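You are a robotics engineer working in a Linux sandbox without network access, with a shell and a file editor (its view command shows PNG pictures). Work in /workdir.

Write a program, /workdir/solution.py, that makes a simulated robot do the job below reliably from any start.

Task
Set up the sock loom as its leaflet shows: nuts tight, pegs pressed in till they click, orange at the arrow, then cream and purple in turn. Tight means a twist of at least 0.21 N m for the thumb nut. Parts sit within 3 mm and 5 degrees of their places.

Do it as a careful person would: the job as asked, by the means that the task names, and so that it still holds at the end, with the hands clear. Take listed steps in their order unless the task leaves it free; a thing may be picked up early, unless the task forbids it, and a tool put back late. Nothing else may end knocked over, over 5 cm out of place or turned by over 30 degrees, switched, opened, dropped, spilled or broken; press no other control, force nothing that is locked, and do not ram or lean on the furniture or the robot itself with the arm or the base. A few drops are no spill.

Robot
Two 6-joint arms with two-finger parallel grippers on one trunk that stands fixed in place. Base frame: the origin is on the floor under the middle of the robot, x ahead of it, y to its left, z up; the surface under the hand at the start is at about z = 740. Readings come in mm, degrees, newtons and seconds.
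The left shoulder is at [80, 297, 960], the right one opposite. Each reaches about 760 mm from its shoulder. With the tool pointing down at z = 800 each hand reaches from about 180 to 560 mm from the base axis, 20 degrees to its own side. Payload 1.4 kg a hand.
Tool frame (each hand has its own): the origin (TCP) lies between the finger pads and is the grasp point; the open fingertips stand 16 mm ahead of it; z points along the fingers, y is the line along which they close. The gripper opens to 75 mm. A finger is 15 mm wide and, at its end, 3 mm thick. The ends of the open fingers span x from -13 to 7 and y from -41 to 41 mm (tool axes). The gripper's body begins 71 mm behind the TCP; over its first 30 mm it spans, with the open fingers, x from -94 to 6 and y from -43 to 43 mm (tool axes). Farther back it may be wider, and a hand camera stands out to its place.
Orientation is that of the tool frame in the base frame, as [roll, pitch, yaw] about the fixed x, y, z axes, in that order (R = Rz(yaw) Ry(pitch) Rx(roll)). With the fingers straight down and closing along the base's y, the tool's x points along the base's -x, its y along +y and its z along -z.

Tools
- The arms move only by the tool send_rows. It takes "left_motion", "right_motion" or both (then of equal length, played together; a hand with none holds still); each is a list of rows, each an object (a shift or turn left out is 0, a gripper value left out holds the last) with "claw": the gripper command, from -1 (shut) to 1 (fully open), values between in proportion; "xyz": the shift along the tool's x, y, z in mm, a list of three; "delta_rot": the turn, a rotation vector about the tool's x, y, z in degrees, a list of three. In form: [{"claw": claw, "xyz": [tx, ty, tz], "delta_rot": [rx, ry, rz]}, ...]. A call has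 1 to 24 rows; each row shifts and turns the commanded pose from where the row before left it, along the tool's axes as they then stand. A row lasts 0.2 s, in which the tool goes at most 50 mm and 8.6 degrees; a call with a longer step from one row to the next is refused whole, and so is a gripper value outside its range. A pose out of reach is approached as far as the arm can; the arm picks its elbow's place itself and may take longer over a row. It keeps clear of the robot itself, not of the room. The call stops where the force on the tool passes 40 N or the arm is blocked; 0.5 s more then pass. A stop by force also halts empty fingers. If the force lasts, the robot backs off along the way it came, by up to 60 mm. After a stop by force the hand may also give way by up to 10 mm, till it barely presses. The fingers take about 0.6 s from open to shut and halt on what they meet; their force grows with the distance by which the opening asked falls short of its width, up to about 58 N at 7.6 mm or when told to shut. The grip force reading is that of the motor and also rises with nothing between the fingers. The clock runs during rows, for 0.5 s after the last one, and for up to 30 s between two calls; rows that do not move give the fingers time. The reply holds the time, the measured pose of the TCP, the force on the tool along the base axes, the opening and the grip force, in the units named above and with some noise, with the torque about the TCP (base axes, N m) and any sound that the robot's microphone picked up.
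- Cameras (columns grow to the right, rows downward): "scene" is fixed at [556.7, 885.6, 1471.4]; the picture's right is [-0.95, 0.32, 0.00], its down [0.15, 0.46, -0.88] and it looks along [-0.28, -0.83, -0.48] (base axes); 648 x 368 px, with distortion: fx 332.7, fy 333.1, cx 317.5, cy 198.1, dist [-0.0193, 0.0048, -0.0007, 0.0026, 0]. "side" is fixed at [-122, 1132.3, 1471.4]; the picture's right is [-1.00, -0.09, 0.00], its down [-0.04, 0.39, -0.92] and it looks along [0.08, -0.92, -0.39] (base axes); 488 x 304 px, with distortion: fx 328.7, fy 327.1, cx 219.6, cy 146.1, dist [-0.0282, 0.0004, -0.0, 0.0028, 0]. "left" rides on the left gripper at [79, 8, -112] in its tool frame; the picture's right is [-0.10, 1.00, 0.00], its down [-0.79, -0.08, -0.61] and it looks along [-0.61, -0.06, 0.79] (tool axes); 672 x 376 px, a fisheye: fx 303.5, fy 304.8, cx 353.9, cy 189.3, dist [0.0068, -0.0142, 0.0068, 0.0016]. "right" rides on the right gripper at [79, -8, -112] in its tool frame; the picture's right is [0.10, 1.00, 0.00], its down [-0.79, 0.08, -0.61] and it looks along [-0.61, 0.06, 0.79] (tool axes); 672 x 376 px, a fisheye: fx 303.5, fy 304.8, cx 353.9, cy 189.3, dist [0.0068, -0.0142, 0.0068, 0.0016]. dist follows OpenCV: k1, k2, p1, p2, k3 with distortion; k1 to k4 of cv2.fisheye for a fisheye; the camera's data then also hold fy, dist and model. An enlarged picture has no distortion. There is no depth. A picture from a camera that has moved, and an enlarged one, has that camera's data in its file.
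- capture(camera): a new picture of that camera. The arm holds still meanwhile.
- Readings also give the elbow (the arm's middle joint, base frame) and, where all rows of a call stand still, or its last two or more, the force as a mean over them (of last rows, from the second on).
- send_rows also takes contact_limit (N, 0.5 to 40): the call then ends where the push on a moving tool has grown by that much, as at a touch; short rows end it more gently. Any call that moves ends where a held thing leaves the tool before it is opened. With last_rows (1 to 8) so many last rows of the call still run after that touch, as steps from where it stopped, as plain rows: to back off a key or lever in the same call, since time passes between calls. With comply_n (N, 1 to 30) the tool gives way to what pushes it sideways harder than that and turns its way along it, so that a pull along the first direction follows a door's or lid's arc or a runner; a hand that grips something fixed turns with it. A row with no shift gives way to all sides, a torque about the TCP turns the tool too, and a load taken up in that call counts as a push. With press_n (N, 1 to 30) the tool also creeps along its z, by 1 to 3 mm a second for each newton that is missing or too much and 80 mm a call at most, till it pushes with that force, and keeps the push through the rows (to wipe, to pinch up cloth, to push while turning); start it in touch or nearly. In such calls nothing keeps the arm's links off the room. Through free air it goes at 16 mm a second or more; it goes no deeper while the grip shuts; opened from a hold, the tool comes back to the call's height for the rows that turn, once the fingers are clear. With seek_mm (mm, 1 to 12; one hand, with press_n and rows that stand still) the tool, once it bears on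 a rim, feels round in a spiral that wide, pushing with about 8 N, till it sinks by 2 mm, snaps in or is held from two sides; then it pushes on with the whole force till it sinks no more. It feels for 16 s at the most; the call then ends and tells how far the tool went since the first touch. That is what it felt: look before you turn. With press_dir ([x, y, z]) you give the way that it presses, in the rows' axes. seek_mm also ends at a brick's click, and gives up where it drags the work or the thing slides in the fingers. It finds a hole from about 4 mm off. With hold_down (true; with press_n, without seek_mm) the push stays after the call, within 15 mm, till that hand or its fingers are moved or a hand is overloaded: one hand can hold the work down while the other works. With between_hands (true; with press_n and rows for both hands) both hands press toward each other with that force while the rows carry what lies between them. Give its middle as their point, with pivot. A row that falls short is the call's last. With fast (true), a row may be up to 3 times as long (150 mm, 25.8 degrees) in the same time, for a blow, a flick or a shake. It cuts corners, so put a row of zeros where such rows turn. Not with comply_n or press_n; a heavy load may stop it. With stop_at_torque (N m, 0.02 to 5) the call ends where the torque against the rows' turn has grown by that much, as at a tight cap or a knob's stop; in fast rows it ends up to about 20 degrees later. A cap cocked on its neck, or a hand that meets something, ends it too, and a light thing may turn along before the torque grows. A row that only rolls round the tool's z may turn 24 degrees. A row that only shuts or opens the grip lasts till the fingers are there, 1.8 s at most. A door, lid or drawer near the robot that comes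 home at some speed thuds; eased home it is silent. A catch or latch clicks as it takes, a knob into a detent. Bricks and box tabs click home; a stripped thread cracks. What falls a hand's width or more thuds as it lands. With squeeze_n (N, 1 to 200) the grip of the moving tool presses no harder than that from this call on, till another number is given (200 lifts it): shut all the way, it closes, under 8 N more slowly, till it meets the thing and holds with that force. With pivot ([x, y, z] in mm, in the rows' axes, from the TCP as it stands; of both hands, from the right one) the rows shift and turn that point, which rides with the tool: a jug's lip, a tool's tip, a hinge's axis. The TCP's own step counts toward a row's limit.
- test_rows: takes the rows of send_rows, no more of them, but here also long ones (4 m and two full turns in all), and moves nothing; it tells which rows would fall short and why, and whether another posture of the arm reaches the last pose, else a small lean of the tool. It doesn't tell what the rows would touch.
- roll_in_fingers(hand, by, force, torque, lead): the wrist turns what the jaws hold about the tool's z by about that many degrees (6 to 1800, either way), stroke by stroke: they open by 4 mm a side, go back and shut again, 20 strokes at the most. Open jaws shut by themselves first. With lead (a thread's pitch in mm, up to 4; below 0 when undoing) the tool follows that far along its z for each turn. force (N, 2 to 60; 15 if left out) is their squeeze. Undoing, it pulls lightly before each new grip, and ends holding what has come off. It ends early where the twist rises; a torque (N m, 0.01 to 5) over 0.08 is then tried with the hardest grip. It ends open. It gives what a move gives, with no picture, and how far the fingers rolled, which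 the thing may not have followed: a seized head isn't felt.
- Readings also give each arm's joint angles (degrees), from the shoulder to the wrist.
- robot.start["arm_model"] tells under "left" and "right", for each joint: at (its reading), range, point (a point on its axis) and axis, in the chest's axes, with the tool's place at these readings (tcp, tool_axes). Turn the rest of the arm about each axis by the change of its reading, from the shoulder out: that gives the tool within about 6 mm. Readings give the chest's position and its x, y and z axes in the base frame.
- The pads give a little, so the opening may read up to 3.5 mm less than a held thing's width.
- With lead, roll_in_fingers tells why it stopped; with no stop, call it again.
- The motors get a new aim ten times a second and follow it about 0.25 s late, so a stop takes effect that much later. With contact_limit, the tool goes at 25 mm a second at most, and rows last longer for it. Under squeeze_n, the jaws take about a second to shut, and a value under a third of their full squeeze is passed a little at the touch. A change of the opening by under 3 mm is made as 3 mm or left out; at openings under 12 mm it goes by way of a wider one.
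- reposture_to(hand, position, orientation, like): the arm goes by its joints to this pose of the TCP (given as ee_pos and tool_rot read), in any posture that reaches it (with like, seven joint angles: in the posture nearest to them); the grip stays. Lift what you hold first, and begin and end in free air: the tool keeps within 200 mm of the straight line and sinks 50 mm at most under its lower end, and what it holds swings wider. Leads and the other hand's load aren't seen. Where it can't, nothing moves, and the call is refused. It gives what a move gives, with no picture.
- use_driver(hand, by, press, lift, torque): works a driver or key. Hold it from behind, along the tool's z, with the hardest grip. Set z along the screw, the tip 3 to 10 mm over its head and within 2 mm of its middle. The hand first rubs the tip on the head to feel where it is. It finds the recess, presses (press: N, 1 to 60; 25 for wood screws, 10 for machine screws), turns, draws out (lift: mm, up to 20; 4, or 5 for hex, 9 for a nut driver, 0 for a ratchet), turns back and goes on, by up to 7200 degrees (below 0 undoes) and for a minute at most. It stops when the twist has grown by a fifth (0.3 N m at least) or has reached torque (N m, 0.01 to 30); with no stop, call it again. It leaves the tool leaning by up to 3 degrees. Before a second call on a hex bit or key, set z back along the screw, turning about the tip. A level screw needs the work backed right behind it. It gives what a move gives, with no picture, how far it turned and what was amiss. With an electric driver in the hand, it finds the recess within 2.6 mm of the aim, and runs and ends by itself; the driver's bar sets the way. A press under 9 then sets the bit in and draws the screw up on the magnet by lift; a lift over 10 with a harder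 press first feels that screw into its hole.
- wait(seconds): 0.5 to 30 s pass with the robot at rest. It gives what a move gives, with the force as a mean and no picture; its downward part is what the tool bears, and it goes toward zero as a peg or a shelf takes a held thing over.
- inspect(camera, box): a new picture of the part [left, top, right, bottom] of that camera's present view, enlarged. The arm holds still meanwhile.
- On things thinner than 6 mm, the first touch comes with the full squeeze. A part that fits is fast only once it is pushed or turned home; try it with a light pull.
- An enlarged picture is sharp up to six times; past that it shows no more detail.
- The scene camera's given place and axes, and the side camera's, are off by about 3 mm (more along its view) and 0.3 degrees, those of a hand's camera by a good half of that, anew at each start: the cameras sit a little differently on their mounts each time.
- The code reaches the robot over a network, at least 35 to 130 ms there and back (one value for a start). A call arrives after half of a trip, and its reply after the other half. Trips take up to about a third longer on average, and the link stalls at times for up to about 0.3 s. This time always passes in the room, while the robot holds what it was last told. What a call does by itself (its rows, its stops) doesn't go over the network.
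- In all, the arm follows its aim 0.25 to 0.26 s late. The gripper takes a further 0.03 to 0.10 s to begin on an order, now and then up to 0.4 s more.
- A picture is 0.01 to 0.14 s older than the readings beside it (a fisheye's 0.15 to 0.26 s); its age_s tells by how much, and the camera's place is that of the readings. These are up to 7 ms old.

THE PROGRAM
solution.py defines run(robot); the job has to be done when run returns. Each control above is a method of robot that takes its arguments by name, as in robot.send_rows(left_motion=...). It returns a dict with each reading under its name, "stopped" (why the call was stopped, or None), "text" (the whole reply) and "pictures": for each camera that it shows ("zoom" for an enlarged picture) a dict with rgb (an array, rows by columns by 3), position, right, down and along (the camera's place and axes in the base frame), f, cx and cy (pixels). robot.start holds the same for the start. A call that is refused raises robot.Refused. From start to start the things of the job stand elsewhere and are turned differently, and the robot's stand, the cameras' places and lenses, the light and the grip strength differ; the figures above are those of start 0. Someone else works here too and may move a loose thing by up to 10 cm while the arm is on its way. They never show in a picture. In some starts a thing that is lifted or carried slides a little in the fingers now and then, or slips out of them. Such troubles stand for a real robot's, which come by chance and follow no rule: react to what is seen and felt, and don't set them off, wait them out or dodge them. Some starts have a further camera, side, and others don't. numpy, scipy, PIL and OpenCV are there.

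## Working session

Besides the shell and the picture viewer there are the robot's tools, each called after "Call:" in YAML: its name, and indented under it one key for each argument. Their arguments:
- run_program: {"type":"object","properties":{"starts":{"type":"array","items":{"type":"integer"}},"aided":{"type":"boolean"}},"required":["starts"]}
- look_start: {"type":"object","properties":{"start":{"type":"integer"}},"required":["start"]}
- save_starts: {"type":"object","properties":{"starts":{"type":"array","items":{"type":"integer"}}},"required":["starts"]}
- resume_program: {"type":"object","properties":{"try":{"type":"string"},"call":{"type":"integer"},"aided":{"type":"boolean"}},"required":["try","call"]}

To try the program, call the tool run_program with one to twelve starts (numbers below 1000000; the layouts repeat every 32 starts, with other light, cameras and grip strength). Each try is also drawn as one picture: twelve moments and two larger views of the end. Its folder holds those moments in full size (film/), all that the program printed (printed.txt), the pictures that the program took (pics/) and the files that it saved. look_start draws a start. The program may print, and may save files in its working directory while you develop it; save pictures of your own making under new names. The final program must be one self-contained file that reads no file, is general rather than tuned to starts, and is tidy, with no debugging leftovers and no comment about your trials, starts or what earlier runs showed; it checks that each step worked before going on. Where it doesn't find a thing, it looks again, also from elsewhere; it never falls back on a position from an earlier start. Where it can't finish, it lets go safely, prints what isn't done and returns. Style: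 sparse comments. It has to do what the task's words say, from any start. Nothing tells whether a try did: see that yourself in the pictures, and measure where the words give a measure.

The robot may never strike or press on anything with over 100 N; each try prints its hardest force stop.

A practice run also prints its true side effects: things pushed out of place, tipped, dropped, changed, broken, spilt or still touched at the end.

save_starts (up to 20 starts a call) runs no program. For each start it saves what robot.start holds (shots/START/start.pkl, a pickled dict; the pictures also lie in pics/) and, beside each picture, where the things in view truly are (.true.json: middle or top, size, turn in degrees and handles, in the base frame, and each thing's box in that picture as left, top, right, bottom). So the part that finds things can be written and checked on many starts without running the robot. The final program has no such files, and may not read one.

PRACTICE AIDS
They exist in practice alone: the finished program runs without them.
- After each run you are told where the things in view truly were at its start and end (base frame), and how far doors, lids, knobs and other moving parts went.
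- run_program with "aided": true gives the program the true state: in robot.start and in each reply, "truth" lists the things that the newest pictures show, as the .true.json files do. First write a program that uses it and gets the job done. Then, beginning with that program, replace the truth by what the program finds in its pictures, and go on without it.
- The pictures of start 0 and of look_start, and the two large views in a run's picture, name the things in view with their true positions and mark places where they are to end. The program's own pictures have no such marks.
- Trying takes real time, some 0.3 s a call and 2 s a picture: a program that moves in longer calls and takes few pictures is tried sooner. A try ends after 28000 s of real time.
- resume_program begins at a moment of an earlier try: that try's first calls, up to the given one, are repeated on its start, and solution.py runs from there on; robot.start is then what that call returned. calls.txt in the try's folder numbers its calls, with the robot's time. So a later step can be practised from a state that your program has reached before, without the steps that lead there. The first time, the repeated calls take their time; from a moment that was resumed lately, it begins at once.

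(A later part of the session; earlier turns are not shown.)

```bash
cd /workdir && cat src/a_kin.py src/b_world.py
```

```text
"""Sets up the sock loom: two bridges, two thumb nuts, then sixteen pegs, in the leaflet's order.

Lengths are mm and angles degrees. The scene frame has the base's axes and its origin under the loom's middle.
"""
import cv2
import numpy as np
from numpy.linalg import norm
from scipy.spatial.transform import Rotation

UP = np.array([0.0, 0.0, 1.0])
DOWN = np.diag([-1.0, 1.0, -1.0])


class Trouble(Exception):
    """A step did not work; the caller looks again and retries."""


def unit(v):
    return np.asarray(v, float) / norm(v, axis=-1, keepdims=True)


def expm(v):
    return Rotation.from_rotvec(v).as_matrix()


def logm(R):
    return Rotation.from_matrix(R).as_rotvec()


def rot(axis, degrees):
    a = np.radians(np.asarray(degrees, float))
    i = 'xyz'.index(axis)
    j, k = (i + 1) % 3, (i + 2) % 3
    R = np.zeros(a.shape + (3, 3))
    R[..., i, i] = 1
    R[..., j, j] = R[..., k, k] = np.cos(a)
    R[..., j, k], R[..., k, j] = -np.sin(a), np.sin(a)
    return R


def apply(R, v):
    return (R @ np.asarray(v, float)[..., None])[..., 0]


def place(p, R, points):
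    return p[..., None, :] + points @ np.swapaxes(R, -1, -2)


def grid(*axes):
    return [g.ravel() for g in np.meshgrid(*[np.asarray(a, float) for a in axes], indexing='ij')]


def heading(v):
    return np.degrees(np.arctan2(v[..., 1], v[..., 0]))


def tool(yaw=0.0, lean=0.0, side=0.0):
    """Fingers down; a lean swings them towards yaw and lowers the camera, side tilts the closing line."""
    return rot('z', yaw) @ rot('x', side) @ rot('y', -np.asarray(lean, float)) @ DOWN


# ---------------------------------------------------------------- kinematics

SIDE = {'left': 1.0, 'right': -1.0}
Q_LO = np.array([-148.0, -88, 20, -88, 2, -118])
Q_HI = np.array([173.0, 118, 175, 88, 178, 118])
TCP = np.array([44.0, 0, 166.3])


def foot(hand):
    return np.array([60.0, 300 * SIDE[hand], 960])


def chain(hand, q):
    s = SIDE[hand]
    R0 = rot('z', -s * q[..., 0])
    R1 = R0 @ rot('y', q[..., 1])
    R2 = R1 @ rot('y', q[..., 2] - 90)
    R3 = R2 @ rot('y', q[..., 3] - 90)
    R4 = R3 @ rot('x', s * (q[..., 4] - 90))
    R = R4 @ rot('z', s * q[..., 5]) @ DOWN
    shoulder = foot(hand) + R0 @ [20.0, 0, 0]
    elbow = shoulder + R1 @ [0, 0, 264.0]
    wrist = elbow + R2 @ [245.0, 0, 60]
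    cuff = wrist + R3 @ [0, 0, -74.0]
    axes = [-s * R0[..., 2], R0[..., 1], R0[..., 1], R0[..., 1], s * R3[..., 0], s * R4[..., 2]]
    return cuff + R @ TCP, R, [foot(hand), shoulder, elbow, wrist, cuff, cuff], axes, (R1, R2, R3)


def fk(hand, q):
    return chain(hand, q)[:2]


def ik(hand, p, R):
    s = SIDE[hand]
    w = p - R @ TCP - foot(hand)
    yaw = heading(w)
    L = rot('z', -yaw) @ R @ DOWN
    pitch = np.arctan2(L[..., 0, 2], L[..., 2, 2])
    tilt = np.degrees(-np.arcsin(np.clip(L[..., 1, 2], -1, 1)))
    roll = np.degrees(np.arctan2(L[..., 1, 0], L[..., 1, 1]))
    x = np.hypot(w[..., 0], w[..., 1]) - 20 + 74 * np.sin(pitch)
    z = w[..., 2] + 74 * np.cos(pitch)
    upper, fore, d = 264.0, np.hypot(245, 60), np.hypot(x, z)
    bend = np.arccos(np.clip((d * d - upper ** 2 - fore ** 2) / (2 * upper * fore), -1, 1))
    q1 = np.degrees(np.arctan2(x, z) - np.arctan2(fore * np.sin(bend), upper + fore * np.cos(bend)))
    q2 = np.degrees(bend + np.arctan2(60, 245))
    return np.stack([-s * yaw, q1, q2, np.degrees(pitch) - q1 - q2 + 180, 90 + s * tilt, s * roll], -1)


def gravity(hand, q):
    _, R, (_, shoulder, elbow, wrist, cuff, _), axes, _ = chain(hand, q)
    masses = [(1.2, (shoulder + elbow) / 2, 1), (1.0, (elbow + wrist) / 2, 2), (0.4, (wrist + cuff) / 2, 3),
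              (0.9, cuff + R @ [10, 0, 50.0], 5)]
    torque = np.zeros(np.shape(q))
    for j, at in enumerate((shoulder, elbow, wrist, cuff, cuff), 1):
        arm = sum(0.0098 * mass * (centre - at) for mass, centre, last in masses if last >= j)
        torque[..., j] = arm[..., 0] * axes[j][..., 1] - arm[..., 1] * axes[j][..., 0]
    return torque


# The read pose is off the true one by joint errors (offset, sine, cosine, sag) and small link errors.
Q_MID = np.array([15.0, 35, 85, 50, 90, 0])
LOOM_GUESS = np.array([490.0, -140, 0])
ERROR_SD = np.r_[2.5, 1.5, 1.0, 0.01, 2.5, 2.5, 1.5, 0.4, 3.0, 2.5, 1.5, 0.5, 3.0, 2.0, 1.5, 1.2, 2.5, 1.0, 1.5, 2.0,
                 3.0, 0.3, 0.3, 2.0, 120, 120, 5, [0.7] * 3, [1.5] * 3, [0.3] * 3, [2.0] * 9]
ORIGIN = slice(24, 27)


def true_pose(hand, q, errors):
    a = np.radians(q - Q_MID)
    terms = np.stack([np.ones_like(a), np.sin(a), np.cos(a) - 1, gravity(hand, q)], -1)
    shape = errors.shape[:-1]
    shift, lean, at_tool, twist, *at_links = np.moveaxis(errors[..., 24:].reshape(shape + (7, 3)), -2, 0)
    p, R, _, _, links = chain(hand, q + (terms * errors[..., :24].reshape(shape + (6, 4))).sum(-1))
    p = p + apply(R, at_tool) + sum(apply(L, d) for L, d in zip(links, at_links))
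    lean = expm(np.radians(lean))
    return apply(lean, p - foot(hand)) + foot(hand) + shift - LOOM_GUESS, lean @ R @ expm(np.radians(twist))


# ---------------------------------------------------------------- the kit and the hand

TABLE_Z, MAT_Z, PLATE_Z, RACK_Z, RAIL_Z, STUD_Z = 740.0, 751.0, 761.0, 765.0, 773.0, 787.0


def mirrored(x0, x1, y0, y1, top):
    return [(x0, x1, y0, y1, top), (x0, x1, -y1, -y0, top)]


MAT = (-203, 137, -410, 410, MAT_Z)
RACKS = mirrored(-170, 118, 252, 342, RACK_Z)
RAILS = [(-50, -22, -140, 140, RAIL_Z), (22, 50, -140, 140, RAIL_Z)]
PLATES = mirrored(-50, 50, 140, 205, PLATE_Z) + mirrored(-22, 22, 107, 140, PLATE_Z)
BRACKETS = mirrored(-58, -30, 186, 213, PLATE_Z) + mirrored(30, 58, 186, 213, PLATE_Z)
GROUND = np.array([(-240, 500, -900, 450, TABLE_Z), MAT] + RACKS + RAILS + PLATES + BRACKETS, float)
BACKDROP = np.array([(168, 500, -450, 330, 815), (192, 500, -130, 330, 1080)], float)
STUDS = np.array([(0, 173, STUD_Z), (0, -173, STUD_Z)])
RAIL_HOLES = np.array([(x, y, RAIL_Z) for x in (-33, 33) for y in range(90, -91, -30)])
RACK_HOLES = np.array([(x + 68 * k, s * y, RACK_Z) for s in (1, -1) for x, y in ((-145, 275), (-111, 320)) for k in range(4)])
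HOLES = np.vstack([RAIL_HOLES, RACK_HOLES])


def lathe(*profile):
    t = np.radians(np.arange(0, 360, 15))
    return np.vstack([np.c_[r * np.cos(t), r * np.sin(t), np.full(len(t), z)] for z, r in profile])


def block(x0, x1, y0, y1, top, bottom):
    return np.stack(grid((x0, x1), (y0, y1), (bottom, top)), -1)


# Convex pieces. A peg's origin is its ball's middle, with z towards the ball; a bridge's is the top of its stud hole,
# with x towards its peg hole; a nut's is the middle of its top.
PEG_TIP, PEG_COLLAR, BALL, HOLE_SPAN = -45.2, -35.2, 7.1, 54.5
SHAPES = {
    'peg': [lathe((PEG_TIP, 2.8), (-44, 3.85), (PEG_COLLAR, 3.85)), lathe((PEG_COLLAR, 7.2), (-32.7, 7.2), (-30.2, 5.6)),
            lathe((-30.2, 5.6), (-5, 5.35)), lathe((-5, 5.35), (-2.6, 6.75), (0, BALL), (3.4, 6.35), (5.7, 3.8), (6.6, 0.3))],
    'bridge': [block(-25, 67, -21.5, 21.5, 0, -12)],
    'nut': [lathe((-15, 14), (0, 14))]}


def beads(start, end, radius, count):
    return np.c_[np.linspace(start, end, count), np.full(count, radius)]


BEADS = {
    'peg': np.vstack([beads((0, 0, 0), (0, 0, -33.5), 7.2, 2), beads((0, 0, -7), (0, 0, -27), 5.7, 5), beads((0, 0, -41.5), 0, 4, 1)]),
    'bridge': np.vstack([beads((-19, y, -6), (61, y, -6), 6.5, 11) for y in (-15, 0, 15)]),
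    'nut': np.c_[lathe((-7.5, 7))[::3], np.full(8, 7.5)]}


class Thing:
    def __init__(self, kind, colour, p, R, score=1.0):
        self.kind, self.colour, self.p, self.R, self.score = kind, colour, np.array(p, float), R, score

    def at(self, *local):
        return self.p + self.R @ local

    def middle(self):
        return self.at(*{'peg': (0, 0, -19), 'bridge': (21, 0, -6), 'nut': (0, 0, -7)}[self.kind])

    def beads(self):
        return np.c_[place(self.p, self.R, BEADS[self.kind][:, :3]), BEADS[self.kind][:, 3]]


def floor_at(P):
    x, y = P[..., :1], P[..., 1:2]
    over = (x >= GROUND[:, 0]) & (x <= GROUND[:, 1]) & (y >= GROUND[:, 2]) & (y <= GROUND[:, 3])
    return np.where(over, GROUND[:, 4], TABLE_Z).max(-1)


def box_gap(P, boxes):
    x, y, z = P[..., :1], P[..., 1:2], P[..., 2:]
    d = [np.maximum(boxes[:, 0] - x, x - boxes[:, 1]), np.maximum(boxes[:, 2] - y, y - boxes[:, 3]), z - boxes[:, 4]]
    outside = np.sqrt(sum(np.maximum(v, 0) ** 2 for v in d))
    return (outside + np.minimum(np.maximum(np.maximum(d[0], d[1]), d[2]), 0)).min(-1)


def bead_gap(P, things):
    studs = [beads(s - 3 * UP, s - 19 * UP, 3.5, 5) for s in STUDS]
    spheres = np.vstack(studs + [t.beads() for t in things])
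    gap = np.full(P.shape[:-1], 40.0)
    low = P[..., 2] < spheres[:, 2].max() + 47
    if low.any():
        Q = P[low]
        near = spheres[np.all((spheres[:, :2] > Q[:, :2].min(0) - 47) & (spheres[:, :2] < Q[:, :2].max(0) + 47), 1)]
        squares = (Q ** 2).sum(1)[:, None] - 2 * Q @ near[:, :3].T + (near[:, :3] ** 2).sum(1)
        gap[low] = (np.sqrt(np.abs(squares)) - near[:, 3]).min(1, initial=40.0)
    return gap


def finger(heights):
    """Corners of the finger's cross-sections, with y measured outwards from its pad."""
    z = np.asarray(heights, float)
    back = np.interp(z, (-60, -51, -46, -33, 0, 16), (-97, -97, -75, -50, -20, -7))
    thick = np.interp(z, (-50, -12, 0, 16), (22, 7, 4.7, 2.5))
    return np.vstack([np.c_[6 + (back - 6) * a, thick * b, z] for a in (0, 0.5, 1) for b in (0, 1)])


FINGER = finger((16, 11, 5, -2, -10, -21, -33, -46, -55))
HOUSING = np.vstack([block(-97, 6, -45, 45, -58, -100), block(-45, 6, -20, 20, -62, -100), block(73, 96, -20, 20, -103, -127)])


def hand_points(opening):
    side = FINGER + [0, opening / 2, 0]
    return np.vstack([side, side * [1, -1, 1], HOUSING])


def camera_mount(hand):
    s = SIDE[hand]
    axes = np.array([[-0.0975 * s, 0.9952, 0], [-0.7867, -0.077 * s, -0.6126], [-0.6097, -0.0597 * s, 0.7903]])
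    return np.array([79.05, 7.77 * s, -112.4]), expm(logm(axes.T))
```

```bash
cd /workdir && cat src/c_view.py src/d_find.py
```

```text
# ---------------------------------------------------------------- pictures

MAT_HUE = np.array([-0.1, 0.05])
CONTRAST = np.array([[0.33, 1.5, 0.6], [0.33, 0, -1.2], [0.33, -1.5, 0.6]], np.float32)


def sample(image, uv):
    flat = np.asarray(uv, np.float32).reshape(-1, 2)
    padded = np.pad(flat, ((0, -len(flat) % 512 + 512), (0, 0))).reshape(-1, 512, 2)
    out = cv2.remap(image, padded, None, cv2.INTER_LINEAR, borderMode=cv2.BORDER_REPLICATE)
    return out.reshape((-1,) + image.shape[2:])[:len(flat)].reshape(np.shape(uv)[:-1] + image.shape[2:])


def ramp(value, zero, one):
    return np.clip((value - zero) / (one - zero), 0, 1)


class View:
    def __init__(self, picture, hand, opening):
        self.rgb = cv2.GaussianBlur(picture['rgb'].astype(np.float32), (0, 0), 0.8)
        self.f, self.centre = picture['f'], np.array([picture['cx'], picture['cy']])
        self.pos, self.axes = camera_mount(hand)
        free = np.zeros(self.rgb.shape[:2], np.uint8)
        free[3:-3, 3:-3] = 1
        pieces = [(finger(z) + [0, opening / 2, 0]) * [1, s, 1] for z in ((16, 0, -12), (-12, -33, -60)) for s in (1, -1)]
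        for piece in pieces + [block(-97, 8, -62, 62, -60, -100)]:
            cv2.fillConvexPoly(free, cv2.convexHull(self.project(piece).astype(np.int32)), 0)
        self.free = cv2.erode(free, np.ones((int(self.f / 45) | 1,) * 2, np.uint8)).astype(np.float32)

    def balance(self, tint):
        """Takes the camera's colour cast from the mat, if enough of it shows, and returns it."""
        logs = np.log(self.rgb + 8)
        hue = logs[..., ::2] - logs[..., 1:2] - MAT_HUE
        P = np.stack(grid(range(-195, 135, 8), range(-400, 400, 8), [MAT_Z]), -1)
        seen = sample(hue, self.project(P[self.sees(P) & (floor_at(P) == MAT_Z)]))
        seen = seen[(np.abs(seen).max(1, initial=0) < 0.2) & (seen[:, 0] - seen[:, 1] < 0.17)]
        tint = np.median(seen, 0) if len(seen) > 100 else tint
        red, blue = np.moveaxis((hue - tint + MAT_HUE).astype(np.float32), -1, 0)
        warm = red - blue
        self.like = {
            'purple': ramp(red + blue, 0.1, 0.45) * ramp(blue, 0, 0.12), 'orange': ramp(red, 0.4, 0.6) * ramp(blue, -0.3, -0.5),
            'cream': ramp(warm, -0.08, 0.03) * ramp(warm, 0.5, 0.35) * ramp(red + blue, 0.1, 0),
            'brass': ramp(blue, -0.5, -0.8) * ramp(red, 0.55, 0.4), 'wood': ramp(warm, -0.02, 0.12),
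            'brown': ramp(red, 0.02, 0.12) * ramp(red + blue, -0.1, -0.03) * ramp(blue, 0.15, 0.03) * ramp(red, 0.7, 0.55)}
        return tint

    def scale(self, P):
        return self.f / max((P - self.pos) @ self.axes[:, 2], 30.0)

    def project(self, P):
        X = (P - self.pos) @ self.axes
        return X[..., :2] / np.maximum(X[..., 2:], 1.0) * self.f + self.centre

    def sees(self, P):
        return sample(self.free, self.project(P)) > 0.99

    def on_plane(self, uv, z):
        d = (np.asarray(uv, float) - self.centre) / self.f
        ray = np.concatenate([d, np.ones(d.shape[:-1] + (1,))], -1) @ self.axes.T
        return self.pos + ray * ((z - self.pos[2]) / np.minimum(ray[..., 2:], -1e-3))


def pixel_jacobian(f, pos, axes, P, pivot):
    """Pixels of P, and how they move as P shifts and turns about pivot."""
    X = (P - pos) @ axes
    depth = np.maximum(X[:, 2], 30.0)
    uv = X[:, :2] / depth[:, None]
    D = np.zeros((len(P), 2, 3))
    D[:, 0, 0] = D[:, 1, 1] = 1
    D[:, :, 2] = -uv
    D = D * (f / depth)[:, None, None] @ axes.T
    return uv * f, np.concatenate([D, np.cross((P - pivot)[:, None], D)], 2)


def dark_spots(view):
    red = view.rgb[..., 0]
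    size = int(np.clip(15 * view.f / max(view.pos[2] - RAIL_Z, 90), 15, 121)) | 1
    ground = cv2.morphologyEx(red, cv2.MORPH_CLOSE, np.ones((size, size), np.uint8))
    t = np.radians(np.arange(0, 360, 15))
    spots = []
    for level in (0.62, 0.75):
        for contour in cv2.findContours((red < level * ground).astype(np.uint8), cv2.RETR_LIST, cv2.CHAIN_APPROX_NONE)[0]:
            area = cv2.contourArea(contour)
            if not 15 < area < size * size or len(contour) < 8:
                continue
            (x, y), (a, b), turn = cv2.fitEllipse(contour)
            known = any(np.hypot(x - s[0], y - s[1]) < a / 2 for s in spots)
            if known or abs(area / (np.pi * a * b / 4 + 1e-9) - 1) > 0.08 or a < 0.33 * b:
                continue
            pad = 3 + 0.08 * a
            ring = np.c_[(a / 2 + pad) * np.cos(t), (b / 2 + pad) * np.sin(t)] @ rot('z', turn)[:2, :2].T + [x, y]
            rim = sample(view.rgb, ring)
            inside = ring.min() > 0 and np.all(ring.max(0) < np.array(red.shape[::-1]) - 1)
            if inside and np.all(rim[:, 0] > 0.93 * rim[:, 2]) and rim[:, 0].min() > 0.55 * np.median(rim[:, 0]):
                spots.append((x, y, b))
    return np.array(spots).reshape(-1, 3)


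def match_holes(view, cov, spots):
    """Pairs dark spots with the kit's holes, growing each guess as far as one camera pose explains it."""
    info = np.linalg.inv(cov)

    def predict(d, P):
        pos = view.pos + d[:3]
        uv, J = pixel_jacobian(view.f, pos, expm(d[3:]) @ view.axes, P, pos)
        return uv + view.centre, -J

    def fit(pairs, d, steps):
        seen, holes = np.array(pairs).T
        for _ in range(steps):
            uv, J = predict(d, HOLES[holes])
            J, r = J.reshape(-1, 6) / 0.3, (spots[seen, :2] - uv).ravel() / 0.3
            post = np.linalg.inv(info + J.T @ J)
            step = post @ (J.T @ r - info @ d)
            step /= max(1.0, norm(step[3:]) / 0.2)
            d = d + step
        return d, post, np.sum((r - J @ step) ** 2) + d @ info @ d

    def distances(d, post):
        uv, J = predict(d, HOLES)
        S = J @ post @ J.transpose(0, 2, 1)
        S = S + np.eye(2) * (0.6 + 0.05 * np.sqrt(S[:, 0, 0] + S[:, 1, 1]))[:, None, None] ** 2
        r = spots[:, None, :2] - uv
        m = np.einsum('ijk,jkl,ijl->ij', r, np.linalg.inv(S), r)
        m[:, (HOLES - view.pos - d[:3]) @ view.axes[:, 2] < 40] = np.inf
        return m, np.log(np.linalg.det(S))

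    first = distances(np.zeros(6), cov)[0]
    guesses = []
    for i in np.argsort(1e3 * (first.min(1) > 16) - spots[:, 2])[::max(1, len(spots) // 5)]:
        for j in np.nonzero(first[i] < 16)[0]:
            if any((i, j) in pairs for _, pairs in guesses):
                continue
            pairs, d = [(i, j)], np.zeros(6)
            while True:
                d, post, misfit = fit(pairs, d, 3 if len(pairs) < 3 else 1)
                m, spread = distances(d, post)
                m[[a for a, _ in pairs]] = m[:, [b for _, b in pairs]] = np.inf
                if misfit > 60 + 8 * len(pairs) or m.min() > 14:
                    break
                pairs.append(np.unravel_index(np.where(m <= 14, m + spread, np.inf).argmin(), m.shape))
            d, post, misfit = fit(pairs, d, 3)
            guesses.append((9 * len(pairs) - misfit / 2 + np.linalg.slogdet(post @ info)[1] / 2, pairs))
    guesses.sort(key=lambda g: -g[0])
    if not guesses or any(score > guesses[0][0] - 5 and not set(pairs) & set(guesses[0][1]) for score, pairs in guesses[1:]):
        return 0.0, []
    return guesses[0]


# ---------------------------------------------------------------- finding things

PEG_COLOURS = ('orange', 'purple', 'cream')


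def outline(view, pieces, step):
    """Points along the silhouette of convex pieces, and their outward normals in the picture."""
    hulls = []
    for P in pieces:
        uv = view.project(P)
        order = cv2.convexHull(uv.astype(np.float32), returnPoints=False)[:, 0]
        side = np.roll(uv[order], -1, 0) - uv[order]
        length = norm(side, axis=1) + 1e-9
        hulls.append((P[order], uv[order], side[:, ::-1] * [1, -1] / length[:, None], length))
    points, normals = [], []
    for P, _, out, length in hulls:
        ends = np.cumsum(length)
        along = np.arange(step / 2, min(ends[-1], 4000), step)
        k = np.searchsorted(ends, along)
        Q = P[k] + (np.roll(P, -1, 0) - P)[k] * (1 - (ends[k] - along) / length[k])[:, None]
        beside = view.project(Q) + 1.5 * out[k]
        bare = np.all([(beside @ n.T - (uv * n).sum(1)).max(1) > 0 for _, uv, n, _ in hulls], 0)
        points.append(Q[bare])
        normals.append(out[k][bare])
    return np.vstack(points), np.vstack(normals)


def find_edges(view, P, normals, reach, colour):
    """Along each normal: the offset of the likeliest edge of something of this colour, its strength and its sidedness."""
    t = np.arange(-int(reach) - 3, int(reach) + 4)
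    uv = view.project(P)[:, None] + normals[:, None] * t[:, None]
    S, like = sample(view.rgb, uv) + 14, sample(view.like[colour], uv)
    slope = norm((S[:, 2:] - S[:, :-2]) / S.mean(1, keepdims=True) @ CONTRAST, axis=2)
    before, here, after = slope[:, 1:-3], slope[:, 2:-2], slope[:, 3:-1]
    inside, outside = like[:, :-6], like[:, 6:]
    merit = here / (here + 0.1) * (here >= before) * (here > after) * (0.3 + inside) * (1.3 - 0.8 * outside)
    pick = np.arange(len(P)), (merit * np.exp(-0.5 * (t[3:-3] / reach) ** 2)).argmax(1)
    bulge = np.maximum(2 * here[pick] - before[pick] - after[pick], 1e-6)
    offset = t[3:-3][pick[1]] + np.clip(0.5 * (after[pick] - before[pick]) / bulge, -0.5, 0.5)
    return offset, ramp(here[pick], 0.015, 0.08) * (merit[pick] > 0), (inside - outside)[pick]


def fit(view, thing, shift_sd, turn_sd, reaches=(5, 3, 2, 1.2, 0.8), axes=np.eye(3)):
    """Moves the thing's silhouette onto the picture's edges; the score is the share of it that finds them."""
    scale = view.scale(thing.middle())
    spread = np.zeros((6, 6))
    spread[:3, :3], spread[3:, 3:] = axes * shift_sd, axes * np.radians(turn_sd)
    found, x = Thing(thing.kind, thing.colour, thing.p, thing.R, 0.0), np.zeros(6)
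    for reach in reaches:
        P, normals = outline(view, [place(found.p, found.R, s) for s in SHAPES[thing.kind]], max(1.5, 1.2 * scale))
        seen = view.sees(P)
        found.seen = seen.mean() if len(P) else 0.0
        if found.seen < 0.4:
            return found
        P, normals, reach = P[seen], normals[seen], max(2.0, reach * scale)
        offset, strength, _ = find_edges(view, P, normals, reach, thing.colour)
        J = np.einsum('ij,ijk->ik', normals, pixel_jacobian(view.f, view.pos, view.axes, P, found.p)[1]) @ spread
        step, noise = np.zeros(6), max(0.7, 0.3 * scale)
        for width in (reach, reach / 2, reach / 3, reach / 4):
            weight = strength / (1 + ((offset - J @ step) / max(width, noise)) ** 2) ** 2 / (1.5 * noise) ** 2
            step = np.linalg.solve(J.T * weight @ J + np.eye(6), J.T * weight @ offset - x)
        x = x + step
        found.p, found.R = thing.p + (spread @ x)[:3], expm((spread @ x)[3:]) @ thing.R
    core = found.beads()[:, :3]
    core = core[view.sees(core)]
    colour = sample(view.like[thing.colour], view.project(core)).mean() if len(core) else 0.0
    found.score = np.mean(strength * np.exp(-0.5 * ((offset - J @ step) / noise) ** 2)) * ramp(colour, 0.15, 0.6)
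    return found


def peg_frame(towards_ball):
    z = unit(towards_ball)
    x = unit(np.cross([0.36, 0.48, 0.8], z))
    return np.array([x, np.cross(z, x), z]).T


def on_floor(view, uv, height):
    for z in (RAIL_Z, RACK_Z, PLATE_Z, MAT_Z, TABLE_Z):
        P = view.on_plane(uv, z + height)
        if floor_at(P) >= z:
            break
    return P


def bars(view, colours):
    """Middles, directions and colours of peg-sized bars in the picture, as seen from above."""
    corners = view.on_plane(np.argwhere(view.free[::24, ::24])[:, ::-1] * 24, MAT_Z + 7)[:, :2]
    low = np.clip(np.maximum(corners.min(0), view.pos[:2] - 300), (-260, -500), (100, 400))
    high = np.maximum(np.minimum(np.minimum(corners.max(0), view.pos[:2] + 300), (185, 470)), low + 60)
    X, Y = np.meshgrid(np.arange(low[0], high[0]), np.arange(low[1], high[1]))
    P = np.stack([X, Y, np.full(X.shape, MAT_Z + 7)], -1)
    uv = view.project(P)
    valid = (view.sees(P) & (unit(view.pos - P)[..., 2] > 0.6)).astype(np.float32)
    image = np.log(sample(view.rgb, uv) + 14) @ CONTRAST
    gx, gy = (cv2.Sobel(image, -1, a, 1 - a, scale=0.25) for a in (1, 0))
    xx, xy, yy = (gx * gx).sum(2), (gx * gy).sum(2), (gy * gy).sum(2)
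    likes = [sample(view.like[c], uv) * valid for c in colours]
    U, V = np.meshgrid(np.arange(-32, 33), np.arange(-32, 33))
    angles, scores = np.radians(np.arange(0, 180, 9)), []
    for a in angles:
        c, s = float(np.cos(a)), float(np.sin(a))
        along, across = U * c + V * s, V * c - U * s

        def mean(values, mask):
            return cv2.filter2D(values, -1, mask.astype(np.float32) / mask.sum(), borderType=cv2.BORDER_CONSTANT)

        def edges(i, j):
            slope = np.sqrt(np.abs(xx * i * i + 2 * xy * i * j + yy * j * j)) - 0.5 * np.sqrt(np.abs(xx * j * j - 2 * xy * i * j + yy * i * i))
            return cv2.dilate(slope.clip(0) / (slope.clip(0) + 0.06) * valid, np.ones((3, 3), np.uint8))

        flank, end = edges(-s, c), edges(c, s)
        flanks = np.minimum(*[mean(flank, (np.abs(along) < 20) & (np.abs(across - d) < 0.8)) for d in (6, -6)])
        ends = np.minimum(*[mean(end, (np.abs(along - d) < 1.5) & (np.abs(across) < 3)) for d in (26, -26)])
        scores.append([(flanks + 0.5 * ends) * mean(like, (np.abs(along) < 24) & (np.abs(across) < 3.5)) for like in likes])
    scores = np.array(scores).reshape((-1,) + X.shape)
    best = scores.max(0)
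    peaks = np.argwhere((best > 0.4) & (best == cv2.dilate(best, np.ones((11, 11), np.uint8))))
    for i, j in sorted(peaks, key=lambda peak: -best[tuple(peak)])[:22]:
        a, colour = divmod(scores[:, i, j].argmax(), len(colours))
        yield P[i, j], np.array([np.cos(angles[a]), np.sin(angles[a]), 0]), colours[colour]


def lying_peg(view, middle, way, colour):
    ball, collar = (on_floor(view, view.project(middle + way * d), BALL) for d in (19, -15))
    guess = Thing('peg', colour, ball, peg_frame(ball - collar))
    return fit(view, guess, (4, 4, 2.5), (10, 10, 10))


def standing_peg(view, hole, colours=PEG_COLOURS):
    guesses = [Thing('peg', colour, hole - PEG_COLLAR * UP, np.eye(3)) for colour in colours]
    guess = max(guesses, key=lambda t: sample(view.like[t.colour], view.project(t.beads()[:7, :3])).mean())
    return fit(view, guess, (0.8, 0.8, 1), (1, 1, 1), (2.5, 1.5, 1, 0.8))


def blobs(view, colour, width, z):
    size = int(width * view.f / max(view.pos[2] - z, 100)) | 1
    mask = cv2.morphologyEx(((view.like[colour] > 0.5) * view.free).astype(np.uint8), cv2.MORPH_OPEN, np.ones((size, size), np.uint8))
    for contour in cv2.findContours(mask, cv2.RETR_EXTERNAL, cv2.CHAIN_APPROX_NONE)[0]:
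        (x, y), (a, b), turn = cv2.minAreaRect(view.on_plane(contour[:, 0], z)[:, :2].astype(np.float32))
        if -260 < x < 165 and -480 < y < 460:
            yield np.array([x, y, z]), max(a, b), min(a, b), turn + 90 * (b > a)


def nuts(view):
    for centre, length, width, _ in blobs(view, 'brass', 4, MAT_Z + 8):
        if 14 < width and length < 75:
            guess = Thing('nut', 'brass', on_floor(view, view.project(centre), 7.5) + 7.5 * UP, np.eye(3))
            yield fit(view, guess, (5, 5, 1.5), (2, 2, 1))


def bridges(view):
    for centre, length, width, turn in blobs(view, 'brown', 12, MAT_Z + 8):
        if 25 < width < 75 and 60 < length < 125:
            found = fit(view, Thing('bridge', 'brown', centre + 4 * UP - rot('z', turn) @ [21, 0, 0], rot('z', turn)),
                        (6, 6, 3), (9, 9, 8), (9, 6, 4, 2, 1.2, 0.8))
            ways = [found, Thing('bridge', 'brown', found.at(42, 0, 0), found.R @ rot('z', 180), found.score)]
            ways[1].seen = found.seen
            yield min(ways, key=lambda t: hole_shade(view, t.p, t.R, 3.8) + hole_shade(view, t.at(HOLE_SPAN, 0, 0), t.R, 4.2))


def hole_shade(view, p, R, radius):
    """Brightness within a would-be hole against that round it."""
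    inner, outer = (sample(view.rgb, view.project(place(p, R, lathe((0, r))))).mean() + 5 for r in (0.55 * radius, radius + 2.5))
    return inner / outer


def overlap(a, b):
    A, B = a.beads(), b.beads()
    return (A[:, None, 3] + B[:, 3] - norm(A[:, None, :3] - B[:, :3], axis=2)).max()


def loose_things(view, least=0.55):
    found = list(nuts(view)) + list(bridges(view))
    for middle, way, colour in bars(view, PEG_COLOURS):
        found += [lying_peg(view, middle, s * way, colour) for s in (1, -1)]
    found += [standing_peg(view, hole) for hole in RACK_HOLES if view.sees(hole + 25 * UP)]
    kept = []
    for thing in sorted(found, key=lambda t: -t.score * (1 + t.seen)):
        if thing.score > least and thing.seen > 0.7 and all(overlap(thing, other) < 5 for other in kept):
            kept.append(thing)
    return kept
```

```bash
cd /workdir && cat src/e_arm.py dbg.py x7.py build.sh
```

```text
# ---------------------------------------------------------------- arms

BAND = np.array([0.45, 1.2, 1.05, 0.9, 1.0, 0.8])
LAG = np.array([0.42, 0.07, 0.05, 0.06, 0.17, 0.12])
STIFFNESS = np.array([80.0, 80, 80, 10, 10, 10])
JITTER = np.array([0.1, 0.13, 0.13, 0.13, 0.15, 0.15])
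SLOP = np.array([0.07, 0.05, 0.05, 0.08, 0.12, 0.15])
SUBSETS = np.array([[k >> j & 1 for j in range(6)] for k in range(1, 64)], bool)
WIDE, CLOSE = (170, 20, 540, 300), (290, 70, 420, 200)
PARK = np.array([-25.0, -8, 100, 72, 90, 0])


def to_rows(P, R):
    back = R[:-1].transpose(0, 2, 1)
    shifts, turns = apply(back, np.diff(P, axis=0)), np.degrees(logm(back @ R[1:]))
    return [{'xyz': s.tolist(), 'delta_rot': t.tolist()} for s, t in zip(shifts, turns)]


class Arm:
    """One arm: learns its own errors from pictures, and leads each joint's command by its friction band."""

    def __init__(self, robot, hand, things):
        self.robot, self.hand, self.things = robot, hand, things
        self.errors, self.cov = np.zeros(len(ERROR_SD)), np.diag(ERROR_SD ** 2)
        self.slop = np.zeros(6)
        self.edge = np.array([-BAND, BAND]) * (1 + LAG)
        self.mount = camera_mount(hand)
        self.cmd, self.held, self.heard, self.located = None, None, '', False
        self.read(robot.start)

    def read(self, reply):
        h = self.hand
        q = ik(h, np.array(reply[h + '_ee_pos']), Rotation.from_euler('xyz', reply[h + '_tool_rot'], degrees=True).as_matrix())
        coarse = np.delete(np.array(reply[h + '_joint angles'], float), 2)
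        self.motor = q if np.all(np.abs(q - coarse) < 0.5) else coarse
        self.q = self.motor if self.cmd is None else self.motor + LAG * np.clip(self.motor - self.cmd, -BAND, BAND)
        self.opening = reply[h + '_width']
        self.heard += ' '.join(line for line in reply['text'].split('\n') if 'heard' in line)
        return reply

    def pose(self, q=None):
        return true_pose(self.hand, (self.q if q is None else q) + self.slop, self.errors)

    def joints(self, p, R):
        q = np.broadcast_to(self.q, np.shape(p)[:-1] + (6,))
        for _ in range(5):
            (true_p, true_R), (read_p, read_R) = self.pose(q), fk(self.hand, q)
            turn = read_R @ np.swapaxes(true_R, -1, -2)
            q = ik(self.hand, read_p + apply(turn, p - true_p), turn @ R)
        return q

    def margin(self, q):
        return np.minimum(q - Q_LO, Q_HI - q).min(-1)

    def clearance(self, p, R, opening=None, ignore=None):
        P = place(p, R, hand_points(self.opening if opening is None else opening))
        x, y, _ = self.errors[ORIGIN] - LOOM_GUESS
        tall = np.vstack([BACKDROP, (x - 200, x + 180, y - 440, y + 440, 893)])
        others = bead_gap(P, [t for t in self.things if t is not ignore])
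        return np.minimum(np.minimum(box_gap(P, GROUND), box_gap(P, tall) - 12), others).min(-1)

    def load_clearance(self, p, R):
        if self.held is None:
            return np.full(np.shape(p)[:-1], np.inf)
        spheres = self.held.beads()
        P = place(p, R, spheres[:, :3])
        return (np.minimum(box_gap(P, np.vstack([GROUND, BACKDROP])), bead_gap(P, self.things)) - spheres[:, 3]).min(-1)

    # -- moving

    def sync(self):
        p, R = fk(self.hand, self.motor)
        self.cmd = self.motor.copy()
        angles = Rotation.from_matrix(R).as_euler('xyz', degrees=True)
        self.read(self.robot.reposture_to(hand=self.hand, position=p.tolist(), orientation=angles.tolist()))

    def play(self, commands, rest=3, claw=None, **options):
        commands = np.vstack([self.cmd, commands])
        fine, before = [self.cmd], self.q
        for a, b in zip(commands, commands[1:]):
            trial = to_rows(*fk(self.hand, np.linspace(a, b, 9)))
            pace = 8 * max(max(norm(row['xyz']) / 42, norm(row['delta_rot']) / 8) for row in trial)
            fine += list(np.linspace(a, b, int(max(pace, np.abs(b - a).max() / 12)) + 2)[1:])
        fine = np.array(fine + [commands[-1]] * rest)
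        rows = to_rows(*fk(self.hand, fine))
        if claw is not None:
            rows[0]['claw'] = float(np.clip(claw / 37.5 - 1, -1, 1))
        for i in range(0, len(rows), 24):
            reply = self.robot.send_rows(**{self.hand + '_motion': rows[i:i + 24]}, **options)
            self.cmd = fine[min(i + 24, len(rows))]
            self.read(reply)
            if reply['stopped']:
                self.cmd = self.motor.copy()
                raise Trouble(reply['stopped'])
        lead, moved = self.cmd - self.q, self.q - before
        for edge, way in zip(self.edge, (-1, 1)):
            free = (moved * way > 0.25) & (lead * way > 0.4 * BAND) & (lead * way < 2 * BAND)
            edge += 0.3 * free * (lead - edge)

    def follow(self, path, **options):
        lead, last, commands = self.cmd - self.q, self.q, []
        for q in path:
            moving = np.abs(q - last) > 0.15
            lead = np.where(moving, np.where(q > last, self.edge[1], self.edge[0]), lead)
            last = np.where(moving, q, last)
            commands.append(np.clip(last + lead, Q_LO - [0, 0, 3, 0, 0, 0], Q_HI))
        self.play(commands, **options)

    def line(self, p, R=None, step=15, **options):
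        p0, R0 = self.pose()
        turn = np.zeros(3) if R is None else logm(R0.T @ R)
        count = int(max(norm(p - p0) / step, np.degrees(norm(turn)) / 6)) + 1
        t = np.arange(1, count + 1)[:, None] / count
        self.follow(self.joints(p0 + (p - p0) * t, R0 @ expm(turn * t)), **options)

    def raised(self, q, height):
        p, R = self.pose(q)
        up = self.joints(p + height * UP, R)
        return up if self.margin(up) > 0 else q - np.array([0, 1, 0, -0.4, 0, 0]) * height / 7

    def travel(self, goal, **options):
        """Goes to these joint angles on the lowest way that keeps the hand and its load clear."""
        def room(path):
            p, R = self.pose(path)
            return np.minimum(self.clearance(p, R), self.load_clearance(p, R))

        best, t = None, np.linspace(0, 1, 16)[:, None]
        ends = np.minimum(room(np.array([self.q, goal])), 14)
        for first, second in ((0, 0), (25, 0), (0, 25), (25, 25), (60, 25), (25, 60), (60, 60), (110, 110), (170, 170)):
            way = [self.q, self.raised(self.q, first), self.raised(goal, second), goal]
            path = np.vstack([a + (b - a) * t for a, b in zip(way, way[1:])])
            wanted = np.minimum(14, (ends - 2 + 0.8 * norm(path[:, None] - [self.q, goal], axis=2)).min(1))
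            spare = (room(path) - wanted).min()
            if best is None or spare > best[0]:
                best = spare, [q for q, used in zip(way[1:], (first, second, True)) if used]
            if spare > 0:
                break
        self.follow(best[1], **options)

    def miss(self, p, R, point):
        now_p, now_R = self.pose()
        return np.r_[p + R @ point - now_p - now_R @ point, np.degrees(logm(R @ now_R.T))]

    def settle(self, p, R, point=np.zeros(3), tol=0.8, weights=(1, 1, 1, 0.4, 0.4, 0.4), tries=6):
        """Nudges as few joints as will do until the tool's point is within tol of its goal."""
        weights = np.array(weights, float)
        for _ in range(tries):
            miss = self.miss(p, R, point) * weights
            if norm(miss[:3]) < tol and norm(miss[3:]) < 1.5 * tol:
                break
            P, A = self.pose(self.q + 0.1 * np.eye(7, 6, -1))
            P = P + A @ point
            J = np.hstack([P[1:] - P[0], np.degrees(logm(A[1:] @ A[0].T))]).T * 10 * weights[:, None]
            B = J * SUBSETS[:, None]
            back = B.transpose(0, 2, 1)
            steps = apply(np.linalg.inv(back @ B + 0.01 * np.eye(6)), back @ miss)
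            lead = self.cmd - self.q
            taut = lead * np.sign(steps) > 0.55 * BAND
            scatter = ((B * (JITTER * np.where(taut, 1.0, 1.5))[:, None]) ** 2).sum((1, 2))
            cost = ((miss - steps @ J.T) ** 2).sum(1) + scatter
            k = cost.argmin()
            if cost[k] > miss @ miss:
                break
            edge = np.where(steps[k] > 0, self.edge[1], self.edge[0])
            edge = np.where(taut[k], np.where(np.abs(steps[k]) < 0.6, lead, (lead + edge) / 2), edge)
            count = int(np.abs(J @ steps[k])[:3].max() / 6) + 1
            t = np.arange(1, count + 1)[:, None] / count
            self.play(np.where(SUBSETS[k], self.q + edge + steps[k] * t, self.cmd), rest=2)
        return self.miss(p, R, point)

    def strain(self, point, force, torque=np.zeros(3)):
        """How far the commands must lead the joints for the tool's point to bear this force and torque."""
        p, R, pivots, axes, _ = chain(self.hand, self.motor)
        moments = [a @ (np.cross(p + R @ point - at, force) / 1000 + torque) for at, a in zip(pivots, axes)]
        return np.degrees(np.array(moments) / STIFFNESS)

    def grip(self, opening, squeeze=200):
        self.play([self.cmd], rest=1, claw=opening, squeeze_n=squeeze)

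    # -- looking

    def look(self, box=WIDE):
        picture = self.robot.inspect(camera=self.hand, box=list(box))['pictures']['zoom']
        view = View(picture, self.hand, self.opening)
        self.locate(view)
        return view

    def locate(self, view):
        """Places the view by the kit's holes and corrects the arm's errors with it (iterated Kalman update)."""
        count = len(self.errors)
        prior = np.r_[self.errors, np.zeros(6)]
        cov = np.diag(np.r_[np.zeros(count), SLOP ** 2])
        cov[:count, :count] = self.cov

        def linearise(x):
            X = x + 0.01 * np.eye(count + 7, count + 6, -1)
            p, R = true_pose(self.hand, self.q + X[:, count:], X[:, :count])
            pos, axes = p + R @ self.mount[0], R @ self.mount[1]
            view.pos, view.axes = pos[0], axes[0]
            return np.hstack([pos[1:] - pos[0], logm(axes[1:] @ axes[0].T)]).T / 0.01

        G, x = linearise(prior), prior
        self.slop = np.zeros(6)
        spots = dark_spots(view)
        score, pairs = match_holes(view, 2 * G @ cov @ G.T, spots)
        view.holes = len(pairs) if score > 12 else 0
        if not view.holes:
            return
        seen, holes = np.array(pairs).T
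        for _ in range(6):
            uv, J = pixel_jacobian(view.f, view.pos, view.axes, HOLES[holes], view.pos)
            H, r = -J.reshape(-1, 6) @ G, (spots[seen, :2] - view.centre - uv).ravel()
            gain = np.linalg.solve(H @ cov @ H.T + np.eye(len(r)) * 0.3 ** 2, H @ cov).T
            x = prior + gain @ (r + H @ (x - prior))
            G = linearise(x)
        self.errors, self.slop, self.cov = x[:count], x[count:], (cov - gain @ H @ cov)[:count, :count]

    def viewpoint(self, target, distance, rng):
        yaw, lean, side = grid(np.arange(-135, 136, 15), np.arange(-24, 49, 8), (-30, -15, 0, 15, 30))
        R = tool(yaw, lean, side)
        sight = unit([-0.3, 0, 1])
        p = target - R @ (self.mount[0] + distance * sight)
        q = self.joints(p, R)
        slant = np.degrees(np.arccos(-(R @ sight)[:, 2]))
        cost = slant + 0.1 * np.abs(q - self.q).max(1) + 0.2 * np.abs(side) + rng.uniform(0, 5, len(q))
        order = [k for k in np.argsort(cost) if self.margin(q[k]) > 4][:150]
        clear = np.nonzero(self.clearance(p[order], R[order]) > 16)[0] if order else []
        return q[order[clear[0]]] if len(clear) else None

    def calibrate(self):
        s = SIDE[self.hand]
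        self.sync()
        for x, y in ((-70, 190), (-70, 110), (-130, 220), (-30, 260), (-130, 120)):
            self.line(np.array([x, s * y, 950.0]), tool(0, 10), step=40)
            if self.look().holes >= 7:
                break
        else:
            raise Trouble('the loom is not to be seen')
        for (x, y, z), yaw, lean, side in (((-40, 130, 880), -40, 25, 0), ((-70, 260, 870), 10, 10, 15), ((-10, 240, 870), 60, 30, -10)):
            q = self.joints(np.array([x, s * y, z], float), tool(s * yaw, lean, s * side))
            self.travel(np.clip(q, Q_LO + [0, 0, 15, 3, 3, 3], Q_HI - 3))
            self.look()


# ---- debugging layer
import pickle, time
np.set_printoptions(precision=1, suppress=True, linewidth=170)
NVIEW=[0]; TAG=['']; LAST={}
def _look(self, box=WIDE):
    r=self.robot.inspect(camera=self.hand, box=list(box)); pic=r['pictures']['zoom']
    view=View(pic,self.hand,self.opening); p,R=self.pose(); t0=time.time()
    self.locate(view); p1,R1=self.pose()
    d=dict(n=NVIEW[0],tag=TAG[0],hand=self.hand,f=pic['f'],cx=pic['cx'],cy=pic['cy'],pos=view.pos,axes=view.axes,tool=(p1,R1),before=(p,R),opening=self.opening,holes=view.holes,
           q=self.q,motor=self.motor,cmd=self.cmd,errors=self.errors,truth=r.get('truth'),t=LAST.get('t'),things=[(t.kind,t.colour,t.p,t.R,t.score) for t in self.things])
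    with open('views.pkl','ab') as f: pickle.dump(d,f)
    if VERBOSE>1: print('  view',NVIEW[0],TAG[0],self.hand,'holes',view.holes,'edges',getattr(view,'edges',0),'jump',p1-p,'%.2f'%np.degrees(norm(logm(R1@R.T))))
    NVIEW[0]+=1
    return view
Arm.look=_look
_read=Arm.read
def read(self,reply):
    LAST['t']=reply['time_s']; self.reply=reply
    return _read(self,reply)
Arm.read=read
VERBOSE=1
def info(a,tag,*more):
    r=a.reply;h=a.hand;p,R=a.pose()
    extra=[l for l in r['text'].split('\n') if not l.startswith(('left','right','chest','time'))]
    print(tag,'t%.1f'%r['time_s'],p,'F',np.array(r[h+'_ft_force']),'e',a.cmd-a.motor,'w',a.opening,r[h+'_grasp_force'],extra,*more)
def run(robot):
    rng=np.random.default_rng(0); things=[]
    arms=[Arm(robot,h,things) for h in SIDE]
    for a in arms:
        s=SIDE[a.hand]; TAG[0]='cal'; a.calibrate(); seen=[]
        origin=ORG if a.hand=='right' else np.round((LOOM_GUESS-a.errors[ORIGIN]-[40,10,0])/50)*50+[40,10,0]; ORG=origin
        TAG[0]='survey'
        for y in (400,290,180,60):
            for x in (-165,-50,70):
                t=np.array([x,s*y,757.]); cell=t+np.array([[i*55,j*55,0] for i in (-1,0,1) for j in (-1,0,1)])
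                if seen and np.any([v.sees(cell)&(unit(v.pos-cell)[:,2]>0.8) for v in seen],0).all(): continue
                q=a.viewpoint(t,310,rng)
                if q is None: q=a.viewpoint(t,250,rng)
                if q is None: print('no view',t); continue
                a.travel(q); seen.append(a.look())
        TAG[0]='close'
        T=[np.array(t['centre'])-origin for t in robot.start['truth']]
        T=[t for t in T if t[1]*s>0]; T.sort(key=lambda t:t[2])
        a.grip(30)
        for t in T[:4]:
            q=a.viewpoint(t,200,rng)
            if q is None: print('no view',t); continue
            a.travel(q); a.look()
        a.travel(PARK); print('origin',LOOM_GUESS-a.errors[ORIGIN])
#!/bin/sh
cd /workdir; cat src/*.py "$@" > solution.py; python3 -m py_compile solution.py
```

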